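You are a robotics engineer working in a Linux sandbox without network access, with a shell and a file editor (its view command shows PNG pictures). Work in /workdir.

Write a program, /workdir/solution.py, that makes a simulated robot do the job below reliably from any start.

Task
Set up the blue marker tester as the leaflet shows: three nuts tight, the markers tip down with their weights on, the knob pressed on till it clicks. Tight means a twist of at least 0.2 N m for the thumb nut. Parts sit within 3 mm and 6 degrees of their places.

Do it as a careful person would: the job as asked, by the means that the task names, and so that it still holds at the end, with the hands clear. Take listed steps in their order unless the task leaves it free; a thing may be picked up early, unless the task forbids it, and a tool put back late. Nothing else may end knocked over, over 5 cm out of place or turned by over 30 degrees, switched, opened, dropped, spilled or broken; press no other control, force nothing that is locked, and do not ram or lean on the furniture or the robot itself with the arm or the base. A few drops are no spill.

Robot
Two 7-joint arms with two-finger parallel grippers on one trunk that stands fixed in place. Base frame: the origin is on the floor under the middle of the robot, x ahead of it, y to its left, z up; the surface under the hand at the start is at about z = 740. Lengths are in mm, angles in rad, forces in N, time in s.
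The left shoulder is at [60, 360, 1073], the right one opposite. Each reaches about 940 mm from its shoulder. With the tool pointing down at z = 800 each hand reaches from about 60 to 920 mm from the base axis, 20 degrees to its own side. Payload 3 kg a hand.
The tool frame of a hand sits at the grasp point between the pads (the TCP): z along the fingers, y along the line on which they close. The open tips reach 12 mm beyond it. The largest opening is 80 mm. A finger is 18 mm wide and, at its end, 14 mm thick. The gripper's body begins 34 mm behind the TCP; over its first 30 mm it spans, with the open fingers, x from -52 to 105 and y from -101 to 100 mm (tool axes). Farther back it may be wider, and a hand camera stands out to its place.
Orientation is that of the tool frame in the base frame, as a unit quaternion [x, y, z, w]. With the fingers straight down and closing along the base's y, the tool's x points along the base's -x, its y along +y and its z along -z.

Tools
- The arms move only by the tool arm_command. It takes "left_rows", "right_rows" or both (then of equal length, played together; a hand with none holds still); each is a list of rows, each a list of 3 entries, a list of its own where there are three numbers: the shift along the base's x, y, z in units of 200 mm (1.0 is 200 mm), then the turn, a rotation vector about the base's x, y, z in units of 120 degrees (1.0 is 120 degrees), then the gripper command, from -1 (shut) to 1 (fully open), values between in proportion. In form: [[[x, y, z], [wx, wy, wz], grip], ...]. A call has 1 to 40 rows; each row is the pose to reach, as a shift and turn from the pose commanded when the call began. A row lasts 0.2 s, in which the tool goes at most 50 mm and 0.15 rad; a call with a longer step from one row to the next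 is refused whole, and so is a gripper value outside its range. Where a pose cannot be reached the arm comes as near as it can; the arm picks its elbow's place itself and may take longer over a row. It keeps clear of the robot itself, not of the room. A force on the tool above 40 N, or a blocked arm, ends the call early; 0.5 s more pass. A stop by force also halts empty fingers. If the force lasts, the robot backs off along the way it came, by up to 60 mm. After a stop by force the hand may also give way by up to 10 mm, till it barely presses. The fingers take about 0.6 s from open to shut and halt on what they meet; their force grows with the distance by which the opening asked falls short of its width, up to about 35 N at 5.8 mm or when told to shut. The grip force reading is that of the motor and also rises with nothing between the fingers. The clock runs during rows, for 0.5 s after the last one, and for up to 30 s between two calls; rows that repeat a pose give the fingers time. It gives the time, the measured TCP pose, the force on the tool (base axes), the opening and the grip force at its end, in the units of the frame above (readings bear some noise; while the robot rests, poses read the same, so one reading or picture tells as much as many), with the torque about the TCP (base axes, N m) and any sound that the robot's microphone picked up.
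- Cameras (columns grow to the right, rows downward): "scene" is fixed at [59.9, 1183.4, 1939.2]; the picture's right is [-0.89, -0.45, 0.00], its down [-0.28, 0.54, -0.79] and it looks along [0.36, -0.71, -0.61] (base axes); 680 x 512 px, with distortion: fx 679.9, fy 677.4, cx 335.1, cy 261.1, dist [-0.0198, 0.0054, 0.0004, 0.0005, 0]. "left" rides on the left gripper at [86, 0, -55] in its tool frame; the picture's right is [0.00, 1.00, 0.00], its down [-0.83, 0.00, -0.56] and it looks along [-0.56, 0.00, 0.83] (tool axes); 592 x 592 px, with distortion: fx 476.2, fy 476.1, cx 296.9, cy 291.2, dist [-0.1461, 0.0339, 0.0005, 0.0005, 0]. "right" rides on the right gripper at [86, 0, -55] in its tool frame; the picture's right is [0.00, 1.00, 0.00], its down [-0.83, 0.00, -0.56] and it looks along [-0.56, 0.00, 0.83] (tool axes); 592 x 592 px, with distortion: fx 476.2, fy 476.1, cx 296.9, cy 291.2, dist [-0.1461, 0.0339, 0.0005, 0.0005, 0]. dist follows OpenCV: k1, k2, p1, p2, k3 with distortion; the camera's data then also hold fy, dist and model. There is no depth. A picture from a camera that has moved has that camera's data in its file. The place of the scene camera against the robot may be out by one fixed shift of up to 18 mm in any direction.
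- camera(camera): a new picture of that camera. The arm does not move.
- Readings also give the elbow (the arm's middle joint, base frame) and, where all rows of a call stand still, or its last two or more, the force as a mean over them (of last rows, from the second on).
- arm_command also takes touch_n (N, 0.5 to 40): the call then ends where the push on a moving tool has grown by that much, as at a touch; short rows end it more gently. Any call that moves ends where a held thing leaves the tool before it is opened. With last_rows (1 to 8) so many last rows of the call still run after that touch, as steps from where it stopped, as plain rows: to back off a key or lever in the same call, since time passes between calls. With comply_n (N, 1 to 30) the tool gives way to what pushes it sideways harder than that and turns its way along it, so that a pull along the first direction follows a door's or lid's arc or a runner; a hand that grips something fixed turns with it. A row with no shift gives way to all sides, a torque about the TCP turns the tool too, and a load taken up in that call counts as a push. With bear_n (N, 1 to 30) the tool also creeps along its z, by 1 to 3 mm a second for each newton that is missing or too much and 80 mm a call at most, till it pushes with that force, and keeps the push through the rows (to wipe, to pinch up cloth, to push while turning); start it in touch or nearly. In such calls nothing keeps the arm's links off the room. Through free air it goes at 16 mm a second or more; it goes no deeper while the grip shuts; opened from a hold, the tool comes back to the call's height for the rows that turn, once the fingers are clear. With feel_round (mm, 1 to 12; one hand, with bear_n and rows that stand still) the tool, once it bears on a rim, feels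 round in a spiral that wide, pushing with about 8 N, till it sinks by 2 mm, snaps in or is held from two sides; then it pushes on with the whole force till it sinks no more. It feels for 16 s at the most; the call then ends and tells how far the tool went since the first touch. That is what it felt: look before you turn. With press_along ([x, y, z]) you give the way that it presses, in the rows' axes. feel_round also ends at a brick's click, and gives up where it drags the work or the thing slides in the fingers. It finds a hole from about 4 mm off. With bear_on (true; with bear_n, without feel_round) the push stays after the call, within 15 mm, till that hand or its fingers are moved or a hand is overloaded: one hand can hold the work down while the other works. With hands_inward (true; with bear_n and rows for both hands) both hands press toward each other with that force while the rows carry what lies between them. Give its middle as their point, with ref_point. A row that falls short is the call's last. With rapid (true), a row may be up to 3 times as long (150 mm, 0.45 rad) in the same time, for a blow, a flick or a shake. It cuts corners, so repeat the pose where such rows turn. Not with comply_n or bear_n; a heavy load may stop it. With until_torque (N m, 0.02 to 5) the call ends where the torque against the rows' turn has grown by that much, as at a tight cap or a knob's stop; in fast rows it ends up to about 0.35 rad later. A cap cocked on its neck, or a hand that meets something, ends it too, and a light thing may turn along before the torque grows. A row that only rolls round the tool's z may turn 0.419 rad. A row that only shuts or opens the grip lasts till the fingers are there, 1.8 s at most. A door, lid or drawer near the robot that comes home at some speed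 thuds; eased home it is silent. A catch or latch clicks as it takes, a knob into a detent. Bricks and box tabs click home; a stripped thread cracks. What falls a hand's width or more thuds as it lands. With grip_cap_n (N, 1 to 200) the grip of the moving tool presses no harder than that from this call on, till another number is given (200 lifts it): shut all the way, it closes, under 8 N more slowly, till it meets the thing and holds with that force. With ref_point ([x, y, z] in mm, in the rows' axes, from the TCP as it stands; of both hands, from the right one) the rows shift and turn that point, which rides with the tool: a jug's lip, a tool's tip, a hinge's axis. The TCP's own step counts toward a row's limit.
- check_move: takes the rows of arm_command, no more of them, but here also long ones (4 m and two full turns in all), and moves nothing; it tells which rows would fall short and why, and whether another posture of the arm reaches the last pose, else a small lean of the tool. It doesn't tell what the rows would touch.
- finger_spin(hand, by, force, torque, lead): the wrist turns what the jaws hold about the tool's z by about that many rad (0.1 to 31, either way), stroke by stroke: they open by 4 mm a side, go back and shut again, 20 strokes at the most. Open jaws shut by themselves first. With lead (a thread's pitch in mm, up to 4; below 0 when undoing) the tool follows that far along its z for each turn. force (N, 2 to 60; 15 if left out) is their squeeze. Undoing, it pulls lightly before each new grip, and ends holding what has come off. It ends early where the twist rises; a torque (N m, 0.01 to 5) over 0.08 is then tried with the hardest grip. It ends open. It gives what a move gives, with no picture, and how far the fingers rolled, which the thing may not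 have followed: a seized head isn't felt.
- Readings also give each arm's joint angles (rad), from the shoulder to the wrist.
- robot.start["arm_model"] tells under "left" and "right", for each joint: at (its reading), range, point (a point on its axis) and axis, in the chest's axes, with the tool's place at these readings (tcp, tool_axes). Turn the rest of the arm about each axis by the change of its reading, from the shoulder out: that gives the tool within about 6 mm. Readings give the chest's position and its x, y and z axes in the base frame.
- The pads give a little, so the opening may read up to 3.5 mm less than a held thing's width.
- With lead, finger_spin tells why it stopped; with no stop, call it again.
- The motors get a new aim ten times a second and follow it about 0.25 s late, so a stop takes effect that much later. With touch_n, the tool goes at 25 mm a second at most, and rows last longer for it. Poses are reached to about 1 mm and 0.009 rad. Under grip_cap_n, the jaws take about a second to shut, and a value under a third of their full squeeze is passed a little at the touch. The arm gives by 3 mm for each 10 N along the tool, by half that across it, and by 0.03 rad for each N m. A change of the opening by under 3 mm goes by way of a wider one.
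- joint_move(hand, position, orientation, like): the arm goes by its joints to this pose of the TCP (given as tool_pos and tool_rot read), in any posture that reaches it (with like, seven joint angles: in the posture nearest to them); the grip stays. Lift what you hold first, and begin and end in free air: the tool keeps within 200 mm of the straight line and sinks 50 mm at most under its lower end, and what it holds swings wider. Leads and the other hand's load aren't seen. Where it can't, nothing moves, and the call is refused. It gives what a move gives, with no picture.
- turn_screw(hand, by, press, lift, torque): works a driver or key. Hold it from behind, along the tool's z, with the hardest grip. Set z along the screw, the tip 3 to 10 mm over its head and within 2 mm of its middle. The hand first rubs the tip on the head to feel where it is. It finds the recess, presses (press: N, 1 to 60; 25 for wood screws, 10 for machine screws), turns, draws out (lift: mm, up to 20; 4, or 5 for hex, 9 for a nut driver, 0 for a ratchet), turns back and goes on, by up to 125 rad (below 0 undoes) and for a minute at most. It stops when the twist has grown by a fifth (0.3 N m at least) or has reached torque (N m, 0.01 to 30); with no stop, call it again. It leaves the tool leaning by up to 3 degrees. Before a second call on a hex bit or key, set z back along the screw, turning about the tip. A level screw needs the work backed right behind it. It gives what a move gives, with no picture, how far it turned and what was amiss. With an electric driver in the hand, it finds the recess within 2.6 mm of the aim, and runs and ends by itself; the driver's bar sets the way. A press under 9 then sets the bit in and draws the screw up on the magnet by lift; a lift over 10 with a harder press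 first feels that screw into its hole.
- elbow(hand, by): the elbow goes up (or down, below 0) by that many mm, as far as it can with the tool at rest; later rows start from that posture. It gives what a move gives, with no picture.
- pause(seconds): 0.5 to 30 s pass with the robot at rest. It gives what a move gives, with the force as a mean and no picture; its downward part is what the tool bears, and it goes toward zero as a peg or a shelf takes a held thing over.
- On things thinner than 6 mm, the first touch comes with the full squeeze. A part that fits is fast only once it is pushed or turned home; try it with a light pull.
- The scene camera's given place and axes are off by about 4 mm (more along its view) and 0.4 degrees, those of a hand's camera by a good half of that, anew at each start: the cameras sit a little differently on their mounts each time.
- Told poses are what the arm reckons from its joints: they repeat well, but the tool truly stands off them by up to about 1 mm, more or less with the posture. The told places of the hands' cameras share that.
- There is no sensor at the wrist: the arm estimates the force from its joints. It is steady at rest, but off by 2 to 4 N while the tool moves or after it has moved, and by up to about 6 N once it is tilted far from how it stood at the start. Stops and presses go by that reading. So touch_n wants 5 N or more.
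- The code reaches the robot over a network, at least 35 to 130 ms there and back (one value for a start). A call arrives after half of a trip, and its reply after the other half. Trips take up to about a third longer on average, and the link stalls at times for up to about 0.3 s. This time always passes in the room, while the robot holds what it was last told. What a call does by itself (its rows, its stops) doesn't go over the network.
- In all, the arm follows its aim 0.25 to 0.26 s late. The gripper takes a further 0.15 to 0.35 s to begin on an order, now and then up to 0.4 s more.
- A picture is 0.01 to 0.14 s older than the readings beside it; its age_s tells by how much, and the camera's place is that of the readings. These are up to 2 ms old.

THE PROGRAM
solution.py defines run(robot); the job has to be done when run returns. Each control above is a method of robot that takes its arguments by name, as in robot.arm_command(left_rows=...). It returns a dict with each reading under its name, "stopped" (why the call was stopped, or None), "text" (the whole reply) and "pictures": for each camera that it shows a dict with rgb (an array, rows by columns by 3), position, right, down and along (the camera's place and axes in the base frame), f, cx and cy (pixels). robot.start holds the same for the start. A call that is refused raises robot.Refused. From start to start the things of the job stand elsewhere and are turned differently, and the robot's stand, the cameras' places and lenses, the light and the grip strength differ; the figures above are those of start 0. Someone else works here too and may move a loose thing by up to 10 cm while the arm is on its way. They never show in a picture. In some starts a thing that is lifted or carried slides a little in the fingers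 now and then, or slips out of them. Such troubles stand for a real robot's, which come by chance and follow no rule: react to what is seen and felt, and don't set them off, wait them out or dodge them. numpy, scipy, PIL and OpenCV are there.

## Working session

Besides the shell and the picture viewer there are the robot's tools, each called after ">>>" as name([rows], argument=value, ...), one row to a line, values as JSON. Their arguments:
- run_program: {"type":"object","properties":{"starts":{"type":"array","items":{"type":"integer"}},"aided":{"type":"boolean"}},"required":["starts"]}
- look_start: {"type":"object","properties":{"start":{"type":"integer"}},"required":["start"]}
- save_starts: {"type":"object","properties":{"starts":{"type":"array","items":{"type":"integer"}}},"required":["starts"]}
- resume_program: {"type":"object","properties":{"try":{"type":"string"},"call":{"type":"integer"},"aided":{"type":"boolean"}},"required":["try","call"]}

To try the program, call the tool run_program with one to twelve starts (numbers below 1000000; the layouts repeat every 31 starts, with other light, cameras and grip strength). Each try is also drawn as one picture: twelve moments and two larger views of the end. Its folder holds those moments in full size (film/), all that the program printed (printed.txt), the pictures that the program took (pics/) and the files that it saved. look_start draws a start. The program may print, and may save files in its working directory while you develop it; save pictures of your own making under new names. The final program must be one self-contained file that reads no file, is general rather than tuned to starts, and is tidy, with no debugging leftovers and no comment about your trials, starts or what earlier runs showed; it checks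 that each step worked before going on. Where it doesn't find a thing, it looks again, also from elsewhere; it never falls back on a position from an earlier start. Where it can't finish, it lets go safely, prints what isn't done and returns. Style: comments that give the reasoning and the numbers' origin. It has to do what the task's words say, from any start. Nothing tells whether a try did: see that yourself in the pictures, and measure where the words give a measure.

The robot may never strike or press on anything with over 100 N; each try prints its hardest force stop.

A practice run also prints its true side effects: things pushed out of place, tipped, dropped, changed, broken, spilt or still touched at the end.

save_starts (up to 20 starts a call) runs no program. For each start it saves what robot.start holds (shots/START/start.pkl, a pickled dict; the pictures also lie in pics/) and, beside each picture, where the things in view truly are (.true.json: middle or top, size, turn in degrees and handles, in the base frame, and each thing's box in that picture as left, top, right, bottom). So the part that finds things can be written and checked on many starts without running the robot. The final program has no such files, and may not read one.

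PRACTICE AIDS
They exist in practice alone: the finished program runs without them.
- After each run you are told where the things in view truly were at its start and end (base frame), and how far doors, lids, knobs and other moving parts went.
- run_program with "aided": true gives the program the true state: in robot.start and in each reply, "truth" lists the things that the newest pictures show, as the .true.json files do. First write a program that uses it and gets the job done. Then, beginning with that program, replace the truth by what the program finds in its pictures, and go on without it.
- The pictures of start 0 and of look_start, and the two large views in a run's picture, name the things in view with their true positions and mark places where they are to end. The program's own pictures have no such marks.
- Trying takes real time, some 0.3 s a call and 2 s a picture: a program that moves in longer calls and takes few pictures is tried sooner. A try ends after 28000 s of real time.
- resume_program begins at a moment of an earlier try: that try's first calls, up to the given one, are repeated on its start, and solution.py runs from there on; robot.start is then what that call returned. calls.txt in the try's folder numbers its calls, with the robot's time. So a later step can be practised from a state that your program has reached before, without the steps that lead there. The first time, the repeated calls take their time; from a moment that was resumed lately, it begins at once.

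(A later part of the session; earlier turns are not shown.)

```bash
cd /workdir; ls; wc -l src/*; cat build.sh
```

```text
bak
big.pkl
build.sh
collect.py
dev.py
dv.py
foot.py
lib0.py
lib1.py
mounts0.pkl
pics
runs
shots
solution.py
src
start0
tab.py
v
worlds.pkl
   192 src/s1_shapes.py
   190 src/s2_vision.py
   165 src/s3_kit.py
   143 src/s4_world.py
   221 src/s5_search.py
   466 src/s6_plan.py
   213 src/s7_arm.py
   262 src/s8_scene.py
   373 src/s9_job.py
  2225 total
#!/bin/sh
# ./build.sh -> with the logging footer; ./build.sh final -> without
cd /workdir
cat src/s*.py > solution.py
[ "$1" = final ] || cat foot.py >> solution.py
python -c "import ast;ast.parse(open('/workdir/solution.py').read())" && wc -l solution.py
```

```bash
cd /workdir; cat src/s1_shapes.py src/s2_vision.py
```

```text
import contextlib
import copy
import functools
import heapq
import itertools
import re
from dataclasses import dataclass

import cv2
import numpy as np
from scipy.spatial.transform import Rotation

UP = np.array([0.0, 0.0, 1.0])


def unit(v):
    v = np.asarray(v, float)
    return v / np.maximum(np.linalg.norm(v, axis=-1, keepdims=True), 1e-9)


def turn(vector):
    return Rotation.from_rotvec(vector).as_matrix()


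def turn_vector(matrix):
    return Rotation.from_matrix(matrix).as_rotvec()


def about_z(degrees):
    return turn(UP * np.radians(degrees))


def swing_vector(start, end):
    """The shortest turn that takes the direction start to the direction end."""
    axis = np.cross(start, end)
    size = np.linalg.norm(axis)
    if size < 1e-9:
        return np.zeros(3) if np.dot(start, end) > 0 else np.array([np.pi, 0, 0])
    return axis / size * np.arctan2(size, np.dot(start, end))


def swing(start, end):
    return turn(swing_vector(start, end))


def degrees_between(a, b):
    return np.degrees(np.arccos(np.clip(np.dot(a, b), -1, 1)))


class Pose:
    """A place p and axes R. Poses chain with @, and a pose called on points carries them along."""

    def __init__(self, p=(0, 0, 0), R=np.eye(3)):
        self.p, self.R = np.array(p, float), np.array(R, float)

    def __matmul__(self, other):
        return Pose(self(other.p), self.R @ other.R)

    def __call__(self, points):
        return np.asarray(points, float) @ self.R.T + self.p

    def inverse(self):
        return Pose(-self.p @ self.R, self.R.T)

    def shifted(self, by):
        return Pose(self.p + by, self.R)

    def at_height(self, z):
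        return Pose([self.p[0], self.p[1], z], self.R)

    @property
    def axis(self):
        return self.R[:, 2]

    @property
    def tilt(self):
        return degrees_between(self.axis, UP)

    @property
    def yaw(self):
        return np.degrees(np.arctan2(self.R[1, 0], self.R[0, 0]))


# ---------------------------------------------------------------- shapes

class Lathe:
    """A turned body, given by its outline: (radius, height) from the bottom, outward, up and back in."""

    def __init__(self, outline, at=(0, 0, 0), cut=False):
        self.outline, self.at, self.cut = np.array(outline, float), np.array(at, float), cut
        self.low, self.radius = self.outline[:, 1].min(), self.outline[:, 0].max()
        cells = np.round((self.outline - [0, self.low]) * 10).astype(np.int32) + [0, 4]
        self.section = np.zeros((cells[:, 1].max() + 5, cells[:, 0].max() + 5), np.uint8)
        cv2.fillPoly(self.section, [cells], 1)
        # A skin of 0.2 mm counts as air, so that a body doesn't hide the edges that lie on it.
        self.section = (cv2.dilate if cut else cv2.erode)(self.section, np.ones((5, 5), np.uint8)) > 0

    def holds(self, points):
        q = points - self.at
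        row = np.clip((q[..., 2] - self.low) * 10 + 4.5, 0, self.section.shape[0] - 1).astype(int)
        col = np.minimum(np.hypot(q[..., 0], q[..., 1]) * 10 + 0.5, self.section.shape[1] - 1).astype(int)
        return self.section[row, col]

    def edges(self, eye, step):
        """Points and directions of the rims, and of the lines along which the eye grazes the sides."""
        eye = eye - self.at
        found = []
        for r, h in self.outline[self.outline[:, 0] > 0]:
            a = np.linspace(0, 2 * np.pi, max(8, int(2 * np.pi * r / step)), endpoint=False)
            c, s, zero = np.cos(a), np.sin(a), 0 * a
            found.append(np.stack([r * c, r * s, zero + h, -s, c, zero], 1))
        for (r0, h0), (r1, h1) in zip(self.outline, self.outline[1:]):
            if h1 - h0 < 2.5 or self.cut:
                continue
            cosine = (r0 + (r1 - r0) / (h1 - h0) * (eye[2] - h0)) / max(np.hypot(*eye[:2]), 1e-6)
            for side in (1, -1) if abs(cosine) < 1 else ():
                a = np.arctan2(eye[1], eye[0]) + side * np.arccos(cosine)
                found.append(line([r0 * np.cos(a), r0 * np.sin(a), h0], [r1 * np.cos(a), r1 * np.sin(a), h1], step))
        return np.concatenate(found) + np.r_[self.at, 0, 0, 0]

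    def skin(self, step):
        rings = []
        for start, end in zip(self.outline, self.outline[1:]):
            for r, h in np.linspace(start, end, int(np.linalg.norm(end - start) / step) + 2):
                a = np.linspace(0, 2 * np.pi, int(2 * np.pi * r / step) + 1, endpoint=False)
                rings.append(np.stack([r * np.cos(a), r * np.sin(a), 0 * a + h], 1))
        return np.unique(np.concatenate(rings), axis=0) + self.at


class Box:
    cut = False

    def __init__(self, low, high):
        self.low, self.high = np.array(low, float), np.array(high, float)

    def holds(self, points):
        return np.all((points > self.low + 0.2) & (points < self.high - 0.2), axis=-1)

    def edges(self, eye, step):
        corners = np.array(list(itertools.product(*zip(self.low, self.high))))
        return np.concatenate([line(a, b, step) for a, b in itertools.combinations(corners, 2)
                               if np.count_nonzero(a != b) == 1])

    def skin(self, step):
        sides = [np.linspace(a, b, int((b - a) / step) + 2) for a, b in zip(self.low, self.high)]
        points = np.stack(np.meshgrid(*sides), -1).reshape(-1, 3)
        return points[np.any((points == self.low) | (points == self.high), axis=1)]


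def line(start, end, step):
    start, end = np.array(start, float), np.array(end, float)
    count = max(1, round(np.linalg.norm(end - start) / step))
    points = start + np.outer((np.arange(count) + 0.5) / count, end - start)
    return np.c_[points, np.tile(unit(end - start), (count, 1))]


class Shape:
    """Bodies that make up one thing. step is the spacing of the points along its edges."""
    SIGHT = np.array([0.7, 1.5, 3, 5, 8, 12, 17, 23, 30, 40, 55])

    def __init__(self, *bodies, step=2.0):
        self.bodies, self.step = bodies, step

    def holds(self, points):
        inside = np.zeros(points.shape[:-1], bool)
        for body in self.bodies:
            inside = inside & ~body.holds(points) if body.cut else inside | body.holds(points)
        return inside

    def hides(self, points, eye):
        return self.holds(points[:, None] + unit(eye - points)[:, None] * self.SIGHT[:, None]).any(1)

    def edges(self, pose, eye, coarse=1):
        """The edges that the eye sees, as points and directions in the base frame."""
        eye = pose.inverse()(eye)
        found = np.concatenate([body.edges(eye, self.step * coarse) for body in self.bodies])
        found = found[~self.hides(found[:, :3], eye)]
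        return pose(found[:, :3]), found[:, 3:] @ pose.R.T

    @functools.cache
    def skin(self, step):
        return np.concatenate([body.skin(step) for body in self.bodies if not body.cut])

    def aspects(self):
        """A turned shape's edges as seen from 0, 10, ... 180 degrees off its axis, padded to one length,
        and which entries count."""
        eyes = [350 * np.array([np.sin(a), 0, np.cos(a)]) for a in np.radians(np.arange(0, 181, 10))]
        seen = [np.hstack(self.edges(Pose(), eye, coarse=1.7)) for eye in eyes]
        length = max(map(len, seen))
        return (np.array([np.resize(edges, (length, 6)) for edges in seen]),
                np.array([np.arange(length) < len(edges) for edges in seen]))


# ---------------------------------------------------------------- pictures

FAINT = 0.028  # a step of this share of the brightness per pixel counts as half an edge
GRAINY = 2.5   # as does one of this many times the picture's median slope, which is its grain
WAYS = 8       # edge directions that are told apart

# Colours are read as log(red / green), log(blue / green), which shade leaves alone. The mat, the
# commonest colour in view, serves as grey card against each camera's cast: it lies this far from grey.
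MAT_CHROMA = np.array([-0.17, -0.08])
# Hue (degrees), its tolerance and the least saturation, in that same plane.
TONES = {'yellow': (-80, 15, 0.3), 'brown': (-48, 17, 0.3), 'red': (0, 28, 0.35), 'blue': (118, 35, 0.18)}


def disc_kernel(radius):
    y, x = np.ogrid[-int(radius):int(radius) + 1, -int(radius):int(radius) + 1]
    return (np.hypot(x, y) <= radius).astype(np.uint8)


def grown(image, radius):
    return cv2.dilate(image.astype(np.uint8) if image.dtype == bool else image, disc_kernel(radius)).astype(image.dtype)


def chroma_of(rgb):
    logs = np.log(cv2.GaussianBlur(rgb.astype(np.float32), (0, 0), 1.2) + 3)
    return logs[..., [0, 2]] - logs[..., [1]]


def colour_cast(pictures):
    """What grey looks like to a camera, from the commonest greenish colour in its pictures."""
    chroma = np.concatenate([chroma_of(picture['rgb'])[::4, ::4].reshape(-1, 2) for picture in pictures])
    counts, reds, blues = np.histogram2d(*chroma.T, bins=50, range=[(-0.55, -0.05), (-0.35, 0.15)])
    row, col = np.unravel_index(np.argmax(cv2.GaussianBlur(counts, (0, 0), 1.5)), counts.shape)
    return np.array([reds[row], blues[col]]) + 0.005 - MAT_CHROMA


def way_index(normals):
    return np.round(np.arctan2(normals[..., 1], normals[..., 0]) * WAYS / np.pi).astype(int) % WAYS


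class View:
    """A picture with its camera (x right, y down, z along the view). blind: groups of points whose
    hulls block the view, as the fingers do."""

    def __init__(self, picture, camera, cast=(0, 0), blind=()):
        self.camera, self.cast = camera, np.float32(cast)
        self.focal = np.array([picture['f'], picture.get('fy', picture['f'])])
        self.middle = np.array([picture['cx'], picture['cy']])
        self.lens = np.array(picture.get('dist', np.zeros(5)), float)
        self.rgb = cv2.GaussianBlur(picture['rgb'].astype(np.float32), (0, 0), 0.7)
        self.grain = np.median(np.linalg.norm(self.rgb[::3, 2:] - self.rgb[::3, :-2], axis=2)) / 2
        self.usable = np.zeros(self.rgb.shape[:2], bool)
        self.usable[4:-4, 4:-4] = True
        for points in blind:
            self.usable &= ~grown(self.hull(points), 3)

    @property
    def eye(self):
        return self.camera.p

    def closer(self, centre, reach, density=1.4):
        """The part within reach mm of a point, as a view of its own with that many pixels to the mm."""
        zoom = density * np.linalg.norm(centre - self.eye) / self.focal[0]
        half = int(reach * density)
        corner = np.c_[zoom * np.eye(2), half - zoom * self.project(centre)]
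        part = View.__new__(View)
        part.camera, part.cast, part.lens = self.camera, self.cast, self.lens
        part.grain = self.grain * min(zoom, 1 / zoom)
        part.focal, part.middle = self.focal * zoom, corner @ np.r_[self.middle, 1]
        smooth = cv2.GaussianBlur(self.rgb, (0, 0), 0.7 * np.sqrt(max(zoom ** -2 - 1, 0.01)))
        part.rgb = cv2.warpAffine(smooth, corner, (2 * half, 2 * half), borderMode=cv2.BORDER_REPLICATE)
        part.usable = cv2.warpAffine(self.usable.astype(np.uint8), corner, (2 * half, 2 * half)) > 0
        part.usable[[0, -1]] = part.usable[:, [0, -1]] = False
        return part

    def project(self, points):
        q = (np.asarray(points, float) - self.eye) @ self.camera.R
        xy = np.clip(q[..., :2] / np.maximum(q[..., 2:], 1.0), -1.5, 1.5)
        x, y = xy[..., 0], xy[..., 1]
        k1, k2, p1, p2, k3 = self.lens
        r2 = x * x + y * y
        radial = 1 + r2 * (k1 + r2 * (k2 + r2 * k3))
        return np.stack([x * radial + 2 * p1 * x * y + p2 * (r2 + 2 * x * x),
                         y * radial + 2 * p2 * x * y + p1 * (r2 + 2 * y * y)], -1) * self.focal + self.middle

    def pixel(self, image, uv):
        """The image's values at the nearest pixels; the border stands for all that lies outside."""
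        col = np.clip(uv[..., 0] + 0.5, 0, image.shape[1] - 1).astype(int)
        row = np.clip(uv[..., 1] + 0.5, 0, image.shape[0] - 1).astype(int)
        return image[row, col]

    def shows(self, points):
        return self.pixel(self.usable, self.project(points))

    def hull(self, points):
        mask = np.zeros(self.usable.shape, np.uint8)
        return cv2.fillConvexPoly(mask, cv2.convexHull(self.project(points).round().astype(np.int32)), 1) > 0

    def normals(self, points, ways, uv):
        return unit(self.project(points + 0.1 * ways) - uv)[..., ::-1] * [1, -1]

    def outline(self, shape, pose, cover=None):
        """The shape's edge points that this picture can show, their pixels, and the normals there."""
        points, ways = shape.edges(pose, self.eye)
        uv = self.project(points)
        shown = self.pixel(self.usable, uv)
        if cover is not None:
            shown &= ~cover.hides(points, self.eye)
        return points[shown], uv[shown], self.normals(points, ways, uv)[shown]

    def chroma(self):
        return chroma_of(self.rgb) - self.cast

    def tone(self, name):
        """Which pixels have this colour."""
        if name == 'mat':
            return np.linalg.norm(self.chroma - MAT_CHROMA, axis=2) < 0.07
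        saturation = np.linalg.norm(self.chroma, axis=2)
        if name == 'grey':
            return (saturation < 0.2) & ~self.tone('mat')
        hue, tolerance, least = TONES[name]
        hues = np.degrees(np.arctan2(self.chroma[..., 1], self.chroma[..., 0]))
        return (np.abs(hues - hue) < tolerance) & (saturation > least)

    def sharpness(self, slope, level):
        return slope ** 2 / (slope ** 2 + (FAINT * (level + 15)) ** 2 + (GRAINY * self.grain) ** 2)

    def crests(self):
        """Per pixel, how clear an edge runs through it, and the angle of its normal."""
        level = cv2.blur(self.rgb.mean(2), (9, 9))
        gx, gy = (cv2.Sobel(self.rgb, cv2.CV_32F, *order) / 8 for order in ((1, 0), (0, 1)))
        xx, xy, yy = (gx * gx).sum(2), (gx * gy).sum(2), (gy * gy).sum(2)
        slope, angle = np.sqrt(np.hypot(xx - yy, 2 * xy)), 0.5 * np.arctan2(2 * xy, xx - yy)
        rows, cols = np.indices(slope.shape, np.float32)
        beside = [cv2.remap(slope, cols + k * np.cos(angle), rows + k * np.sin(angle), cv2.INTER_LINEAR) for k in (-1, 1)]
        return self.sharpness(slope, level) * (slope >= np.maximum(*beside)), angle

    def nearest_edges(self, uv, normals, reach):
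        """How far along each normal the best edge lies (pixels), and how clear it is (0 to 1)."""
        offsets = np.arange(-np.ceil(reach) - 1.5, np.ceil(reach) + 1.6, 0.5)
        at = (uv[:, None] + normals[:, None] * offsets[:, None]).astype(np.float32)
        along = (normals[:, None, ::-1] * [1, -1]).astype(np.float32)
        strips = [cv2.remap(self.rgb, at + k * along, None, cv2.INTER_LINEAR) for k in (-1, 0, 1)]
        profile = sum(strips) / 3
        level = profile.mean((1, 2))[:, None]
        slope = np.linalg.norm(profile[:, 2:] - profile[:, :-2], axis=2)
        crosswise = np.linalg.norm(strips[2] - strips[0], axis=2)[:, 2:-2] / 2
        before, peak, after = slope[:, :-2], slope[:, 1:-1], slope[:, 2:]
        place = offsets[2:-2] + 0.25 * (after - before) / np.maximum(2 * peak - before - after, 1e-6)
        clear = self.sharpness(np.maximum(peak - 1.5 * crosswise, 0), level) * ((peak >= before) & (peak > after))
        best = np.argmax(clear * (peak / (level + 15) + 0.3) * np.exp(-(offsets[2:-2] / reach) ** 2), axis=1)
        rows = np.arange(len(uv))
        return np.clip(place[rows, best], -reach - 1, reach + 1), clear[rows, best]


def motion(view, points, uv, normals, centre):
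    """How far the points' pixels move along their normals for small shifts of, and turns about, the centre."""
    shift = np.stack([((view.project(points + 0.01 * e) - uv) * normals).sum(1) * 100 for e in np.eye(3)], 1)
    return np.c_[shift, np.cross(points - centre, shift)]


def fit(shape, pose, views, doubt, reaches=(4, 3, 2, 1.5, 1.5), cover=None, axes=np.eye(3)):
    """Moves the shape till its edges lie on those of the pictures. doubt: how far the shifts along the axes
    (mm) and the turns about them (degrees) may be off at the outset. Gives the pose and the share of the edges found."""
    frame = np.kron(np.eye(2), axes)
    weight = frame / (np.r_[doubt[:3], np.radians(doubt[3:])] + 1e-5) ** 2 @ frame.T
    moved, score = np.zeros(6), 0.0
    for reach in reaches:
        rows = []
        for view in views:
            points, uv, normals = view.outline(shape, pose, cover)
            if len(points) >= 8:
                # Neighbouring points share their errors, so a view weighs as 30 points at the most.
                rows.append(np.c_[motion(view, points, uv, normals, pose.p), *view.nearest_edges(uv, normals, reach),
                                  np.full(len(points), min(1, 30 / len(points)))])
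        if not rows:
            return pose, 0.0
        rows = np.concatenate(rows)
        slope, (gap, clear, share) = rows[:, :6], rows[:, 6:].T
        step = np.zeros(6)
        for _ in range(4):
            agree = share * clear / (1 + ((gap - slope @ step) / (0.5 * reach)) ** 2) ** 2
            step = np.linalg.solve(slope.T @ (slope * agree[:, None]) + weight, slope.T @ (gap * agree) - weight @ moved)
        moved += step
        pose = Pose(pose.p + step[:3], turn(step[3:]) @ pose.R)
        score = np.mean(clear * np.exp(-(gap - slope @ step) ** 2))
    return pose, score
```

```bash
cd /workdir; cat src/s3_kit.py src/s4_world.py
```

```text
# ---------------------------------------------------------------- the kit

# All sizes are in mm, measured on the kit with the hand cameras. A part's origin is its middle, and
# its z points up once it is fitted.
TABLE = 740.0


@dataclass(eq=False)
class Kind:
    name: str
    shape: Shape
    count: int = 1
    tone: str = 'grey'
    width: float = 0       # across the place where it is gripped
    zone: tuple = (0, 0)   # the heights between which it can be gripped
    lean: float = 20       # degrees by which the hand may lean while it is fitted
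    turned: bool = True    # the same from all sides
    two_ended: bool = False

    def bottom(self):
        return self.shape.skin(4)[:, 2].min()

    def top(self):
        return self.shape.skin(4)[:, 2].max()

    def size(self):
        return np.linalg.norm(self.shape.skin(4), axis=1).max()


def pin(radius, low, high, x=0, y=0, chamfer=0):
    top = [(radius, high - chamfer), (radius - chamfer, high)] if chamfer else [(radius, high)]
    return Lathe([(0, low), (radius, low), *top, (0, high)], at=(x, y, 0))


def hole(radius, low, high, x=0, y=0):
    return Lathe([(0, low), (radius, low), (radius, high), (0, high)], at=(x, y, 0), cut=True)


# Places on the tester, from the middle of its top; x points away from the robot, y to the left.
SPINDLE, SHAFT = (0, 0), (-58, -82)
STUDS = (42, 88), (42, -88)
GUIDES = (42, 40), (42, 0), (42, -40)
SPINDLE_TOP, SHAFT_TOP, STUD_TOP = 40, 10, 90
TESTER = Kind('tester', Shape(
    Box((-79, -109, -40), (79, 109, 0)), pin(4, 0, SPINDLE_TOP, chamfer=1), pin(3, 0, SHAFT_TOP, *SHAFT),
    *(pin(4, 0, STUD_TOP, *stud, chamfer=1) for stud in STUDS),
    *(Box((80, y - 13, -40), (98, y + 13, -36)) for y in (-65, 65)),
    *(pin(5, -36, -32, 90, y) for y in (-65, 65)), step=4), tone='blue', turned=False)

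# The parts board with its pegs and the marker rack, from the middle of its top.
PILLAR_PEGS = [(50, y) for y in (-46, 0, 46)]
RACK_HOLES = [(100, y) for y in (-46, 0, 46)]
BOARD = Kind('board', Shape(
    Box((-125, -70, -10), (125, 70, 0)), Box((82, -70, 0), (118, 70, 48)),
    *(pin(radius, 0, 6, x, y) for x, radius in ((-100, 3.5), (-50, 7), (0, 7), (50, 3.5)) for y in (-46, 0, 46)),
    *(hole(9.5, 8, 48, *at) for at in RACK_HOLES), step=4), turned=False)

KNOB = Kind('knob', Shape(Lathe([(3, -9), (12.4, -9), (12.4, -5.9), (10.3, -5), (10.4, 7.3), (8.9, 9), (0, 9)])),
            tone='red', width=22, zone=(-5, 8), lean=15)
RING = Kind('ring', Shape(Lathe([(4.5, -4.3), (5.2, -5), (13.75, -5), (13.75, 5), (5.2, 5), (4.5, 4.3)])),
            tone='brown', width=27.5, zone=(-5, 5), lean=15, two_ended=True)
DISC_FACE = -5.3
DISC = Kind('disc', Shape(Lathe([(4.5, -10), (66, -10), (66, DISC_FACE), (15.6, DISC_FACE), (15.6, 9.8), (5.2, 9.8),
                                 (4.5, 9)]), step=3), width=31.2, zone=(-4, 10))
NUT = Kind('nut', Shape(Lathe([(4.3, -7.5), (8, -7.5), (8, -3.5), (13.2, -3.5), (13.2, 7.5), (5.1, 7.5), (4.3, 6.7)])),
           count=3, tone='yellow', width=26.4, zone=(-3.5, 7.5), lean=15)
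PILLAR = Kind('pillar', Shape(Lathe([(4.6, -35), (8.8, -35), (8.8, 35), (4.8, 35)])),
              count=2, width=17.8, zone=(-35, 35), lean=48, two_ended=True)
BAR = Kind('bar', Shape(Box((-18, -104, -5), (18, 104, 5)), *(hole(5.2, -5, 5, 0, y) for y in (-88, 88)),
                        *(hole(12, -5, 5, 0, y) for y in (-40, 0, 40)), step=3),
           width=36, zone=(-5, 5), lean=15, turned=False, two_ended=True)
BUSH = Kind('bush', Shape(Lathe([(8.4, -15), (11.2, -15), (11.2, 0.9), (13.9, 0.9), (13.9, 14.7), (10.1, 14.9), (8.4, 12.8)])),
            count=3, width=27.8, zone=(1, 15), lean=25)
MARKER = Kind('marker', Shape(Lathe([(0, -66), (0.8, -66), (2.2, -64), (2.2, -60), (2.9, -60), (5.1, -52), (5.3, -40), (7.7, -37),
                                     (7.75, -6.3), (7.75, 34), (7.7, 64), (6.7, 66), (0, 66)])),
              count=3, width=15.8, zone=(-37, 64), lean=48)
WEIGHT = Kind('weight', Shape(Lathe([(0, 0), (9, 0), (9, -14), (13, -14), (13, 13), (12.05, 14), (0, 14)])),
              count=3, width=26, zone=(-4, 13), lean=25)
SMALL_KINDS = KNOB, RING, NUT, BUSH, WEIGHT
PITCH = 1.25  # of the M8 threads


@dataclass(eq=False)
class Step:
    title: str
    kind: Kind
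    at: tuple          # where on the tester
    seat: float        # the height of the part's middle over the tester's top, once it is home
    mouth: float       # the height of the top of what it goes onto or into
    mate: Kind = TESTER
    colour: str = ''
    thing: object = None  # the part, once it is home
    failures: int = 0

    @property
    def depth(self):
        """From where the part meets its mate to where it is home."""
        return self.mouth - self.seat - self.kind.bottom

    @property
    def left_over(self):
        """What remains of that after a push: a nut goes 3 mm onto its thread, and is turned the rest."""
        return self.depth - 3 if self.kind is NUT else 0


def leaflet():
    """The leaflet's steps 2 to 10. It asks for the markers black, blue, red from the left."""
    hands, thirds = ('left', 'right'), ('left', 'middle', 'right')
    return [Step('the knob', KNOB, SHAFT, 9, SHAFT_TOP),
            Step('the thrust ring', RING, SPINDLE, 5, SPINDLE_TOP),
            Step('the disc', DISC, SPINDLE, 20, SPINDLE_TOP),
            Step('the nut on the spindle', NUT, SPINDLE, 37.5, SPINDLE_TOP),
            *(Step(f'the {name} pillar', PILLAR, at, 35, STUD_TOP) for name, at in zip(hands, STUDS)),
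            Step('the bar', BAR, GUIDES[1], 75, STUD_TOP),
            *(Step(f'the {name} nut', NUT, at, 87.5, STUD_TOP) for name, at in zip(hands, STUDS)),
            *(Step(f'the {name} bush', BUSH, at, 79, 80, BAR) for name, at in zip(thirds, GUIDES)),
            *(Step(f'the {colour} marker', MARKER, at, 82, 94, BUSH, colour) for colour, at in zip(('black', 'blue', 'red'), GUIDES)),
            *(Step(f'the {name} weight', WEIGHT, at, 148, 148, MARKER) for name, at in zip(thirds, GUIDES))]


# ---------------------------------------------------------------- the hand

# The hand camera's place on the hand, from the robot's description.
NOMINAL_MOUNT = Pose([86, 0, -55], np.array([[0, 1, 0], unit([-0.8277, 0, -0.5613]), unit([-0.5613, 0, 0.8277])]).T)


def finger_hulls(opening):
    """Corner points round each finger, in the tool frame."""
    sections = (9.2, 0, 14, 10), (9.2, 0, 15, -8), (11, 2, 28, -24), (13, 2, 30, -38)
    return [np.array([(x, side * (opening / 2 + y), z) for half, inner, outer, z in sections
                      for x in (-half, half) for y in (inner, outer)]) for side in (1, -1)]


class FingerLines:
    """The edges of the finger tips that the hand's own camera sees well."""
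    cut = False

    def __init__(self, opening):
        self.lines = [np.array(ends) * [1, side, 1] + [0, side * opening / 2, 0] for side in (1, -1) for ends in (
            [(9.12, 0.5, 9.16), (9.12, 8, 9.16)], [(9.12, 9.07, -4.6), (9.12, 9.07, 8.4)],
            [(9.12, 13.88, -4), (9.12, 13.88, 8.4)], [(-8.9, 1, -5.5), (-8.9, 7, -5.5)],
            [(-7, 8.28, -5.6), (7, 8.28, -5.6)])]

    def holds(self, points):
        return np.zeros(points.shape[:-1], bool)

    def edges(self, eye, step):
        return np.concatenate([line(start, end, step) for start, end in self.lines])


def true_mount(pictures, opening):
    """Each camera sits a few mm off its nominal place, too much for these fits. Where the fingers
    show in its pictures tells by how much."""
    views = [View(picture, NOMINAL_MOUNT) for picture in pictures]
    fingers = Shape(FingerLines(opening), step=1.0)
    starts = [Pose(shift) for shift in itertools.product(np.arange(-7.5, 8, 2.5), repeat=3)]
    rough = max((fit(fingers, start, views[:1], [3, 3, 3, 0.2, 0.02, 0.2], (8, 5, 3)) for start in starts),
                key=lambda found: found[1])[0]
    pose, score = fit(fingers, Pose(rough.p), views, [3, 3, 3, 0.2, 0.02, 0.2])
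    return pose.inverse() @ NOMINAL_MOUNT, score


# ---------------------------------------------------------------- the map

# The table is mapped in cells of 2 mm, as far as the arms reach.
CELL, CORNER = 2.0, np.array([200.0, -800.0])
CELLS = np.stack(np.meshgrid(np.arange(CORNER[0], 1200, CELL), np.arange(CORNER[1], 800, CELL), indexing='ij'), -1)


def cell_of(points):
    at = (np.asarray(points)[..., :2] - CORNER) / CELL + 0.5
    return (np.clip(at[..., 0], 0, CELLS.shape[0] - 1).astype(int),
            np.clip(at[..., 1], 0, CELLS.shape[1] - 1).astype(int))


def raised(xy, z):
    return np.concatenate([xy, np.broadcast_to(z, xy.shape[:-1])[..., None]], -1)


@dataclass(eq=False)
class Thing:
    kind: Kind
    pose: Pose
    colour: str = ''
    lodged: bool = False  # on or in another part, not on the table
    fitted: bool = False  # at its place for good
    moves: int = 0        # how often it was set down elsewhere
    barred: tuple = ()    # grasps that failed on it

    def skin(self, step=1.5):
        return self.pose(self.kind.shape.skin(step))


class Relief:
    """The height of whatever stands on each cell."""
    SIGHT = np.r_[5:60:4, 60:260:8]

    def __init__(self, ground, things=()):
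        self.heights = ground.copy()
        for thing in things:
            points = thing.skin()
            np.maximum.at(self.heights, cell_of(points), points[:, 2].astype(np.float32))

    def at(self, points):
        return self.heights[cell_of(points)]

    def clearance(self, z):
        """Per cell, the mm to the nearest thing that reaches above this height."""
        return cv2.distanceTransform((self.heights < z).astype(np.uint8), cv2.DIST_L2, 5) * CELL

    def hides(self, points, eye):
        rays = points[..., None, :] + unit(eye - points)[..., None, :] * self.SIGHT[:, None]
        return np.any(self.at(rays) > rays[..., 2] + 4, axis=-1)


BARE_TABLE = np.full(CELLS.shape[:2], TABLE, np.float32)


def tone_map(views, tone, z):
    """Per cell: how many views show the point at height z, and in how many it has the tone."""
    seen, toned = np.zeros((2,) + BARE_TABLE.shape, np.float32)
    for view in views:
        uv = view.project(raised(CELLS, z))
        shown = view.pixel(view.usable, uv)
        seen += shown
        toned += shown & view.pixel(view.tone(tone), uv)
    return seen, toned


def footprint_matches(kind, inside, outside, yaws, lying=False, count=6):
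    """The places and yaws at which the kind's footprint covers most of inside and its fringe most of outside."""
    reach = int(kind.size / CELL) + 8
    found = []
    for yaw in yaws:
        R = about_z(yaw) @ turn([0, np.pi / 2 * lying, 0])
        corners = (kind.shape.skin(4) @ R.T)[:, 1::-1] / CELL + reach
        body = cv2.fillConvexPoly(np.zeros((2 * reach + 1,) * 2, np.float32),
                                  cv2.convexHull(corners.round().astype(np.int32)), 1)
        fringe = grown(body, 5) - body
        match = cv2.filter2D(inside, -1, body / body.sum()) + cv2.filter2D(outside, -1, fringe / fringe.sum())
        best = np.unravel_index(np.argmax(match), match.shape)
        found.append((match[best], Pose([*CELLS[best], 0], R)))
    return [pose for _, pose in sorted(found, key=lambda entry: -entry[0])[:count]]


FLAT = [4, 4, 0, 0, 0, 3]    # doubts of a thing that lies flat at a known height
WIDE = 8, 6, 4, 3, 2, 1.5    # reaches, in pixels, of a fit from a rough place
SEEN = 0.21                  # the score from which a thing counts as seen: chance gives up to 0.17


def find_flat(kind, views, inside, outside, yaws, cover=None):
    """The best fit of a large thing that stands flat on the table, and its score."""
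    rough = footprint_matches(kind, inside, outside, yaws)
    return max((fit(kind.shape, pose.at_height(TABLE - kind.bottom), views, FLAT, WIDE, cover) for pose in rough),
               key=lambda found: found[1])


class Group:
    """Several things that are fitted as one, round the point centre."""

    def __init__(self, things, centre):
        self.members = [(thing.kind.shape, thing.pose.shifted(-centre)) for thing in things]

    def edges(self, pose, eye):
        return map(np.concatenate, zip(*(shape.edges(pose @ place, eye) for shape, place in self.members)))


def steady(views, things, cover):
    """Cameras point about 0.2 degrees off, which is 1.5 mm from the height of a survey. Each view is
    turned till the known things lie right in it, so that the views agree about the small parts."""
    for view in views:
        off = fit(Group(things, view.eye), Pose(view.eye), [view], [0.4, 0.4, 0.4, 0.2, 0.2, 0.2], (4, 3, 2, 1.5), cover)[0]
        view.camera = Pose(view.eye) @ off.inverse() @ view.camera


def blue_maps(views):
    seen, blue = tone_map(views, 'blue', TABLE - TESTER.bottom)
    share = blue / np.maximum(seen, 1)
    return share, 1 - share


def mat_maps(views):
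    """The cells that are covered by something, and those where some view shows the bare mat."""
    seen, mat = tone_map(views, 'mat', TABLE + 8)
    bare = (mat > 0.2 * seen) & (mat > 0)
    return ((seen > 0) & ~bare).astype(np.float32), bare.astype(np.float32)


def foreign_ground(covered, bare, known, tester):
    """Heights of all that isn't part of the job: large patches that hide the mat, and what wasn't seen."""
    on_mat = cv2.fillConvexPoly(np.zeros(bare.shape, np.uint8), cv2.convexHull(cv2.findNonZero(
        cv2.morphologyEx(bare.astype(np.uint8), cv2.MORPH_OPEN, disc_kernel(12)))), 1) > 0
    other = cv2.medianBlur((bare == 0).astype(np.uint8), 9).astype(bool) & ~grown(known.heights > TABLE, 2)
    # Parts are under 45 mm across, so a patch that holds a circle of 56 mm is something else.
    cores = cv2.erode(other.astype(np.uint8), disc_kernel(14))
    other = grown(cv2.morphologyEx(cores, cv2.MORPH_CLOSE, disc_kernel(20)), 15) > 0
    # Behind the tester stand leaflets, 270 mm high, which lean back by 26 degrees: they rise by
    # 2 mm for each mm from their front edge. The other kit's pens are 160 mm high.
    behind = other & (CELLS[..., 0] > tester.p[0] + 115)
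    slope = np.minimum(np.cumsum(behind, axis=0) * CELL * 2.05 + 8, 270)
    tall = np.where(behind, slope, 160)
    beside = ~on_mat & (CELLS[..., 0] < tester.p[0] + 115) & (covered > 0) | (CELLS[..., 0] < 400)
    return (TABLE + np.where(other, np.where(beside, 40, tall), 0)).astype(np.float32)
```

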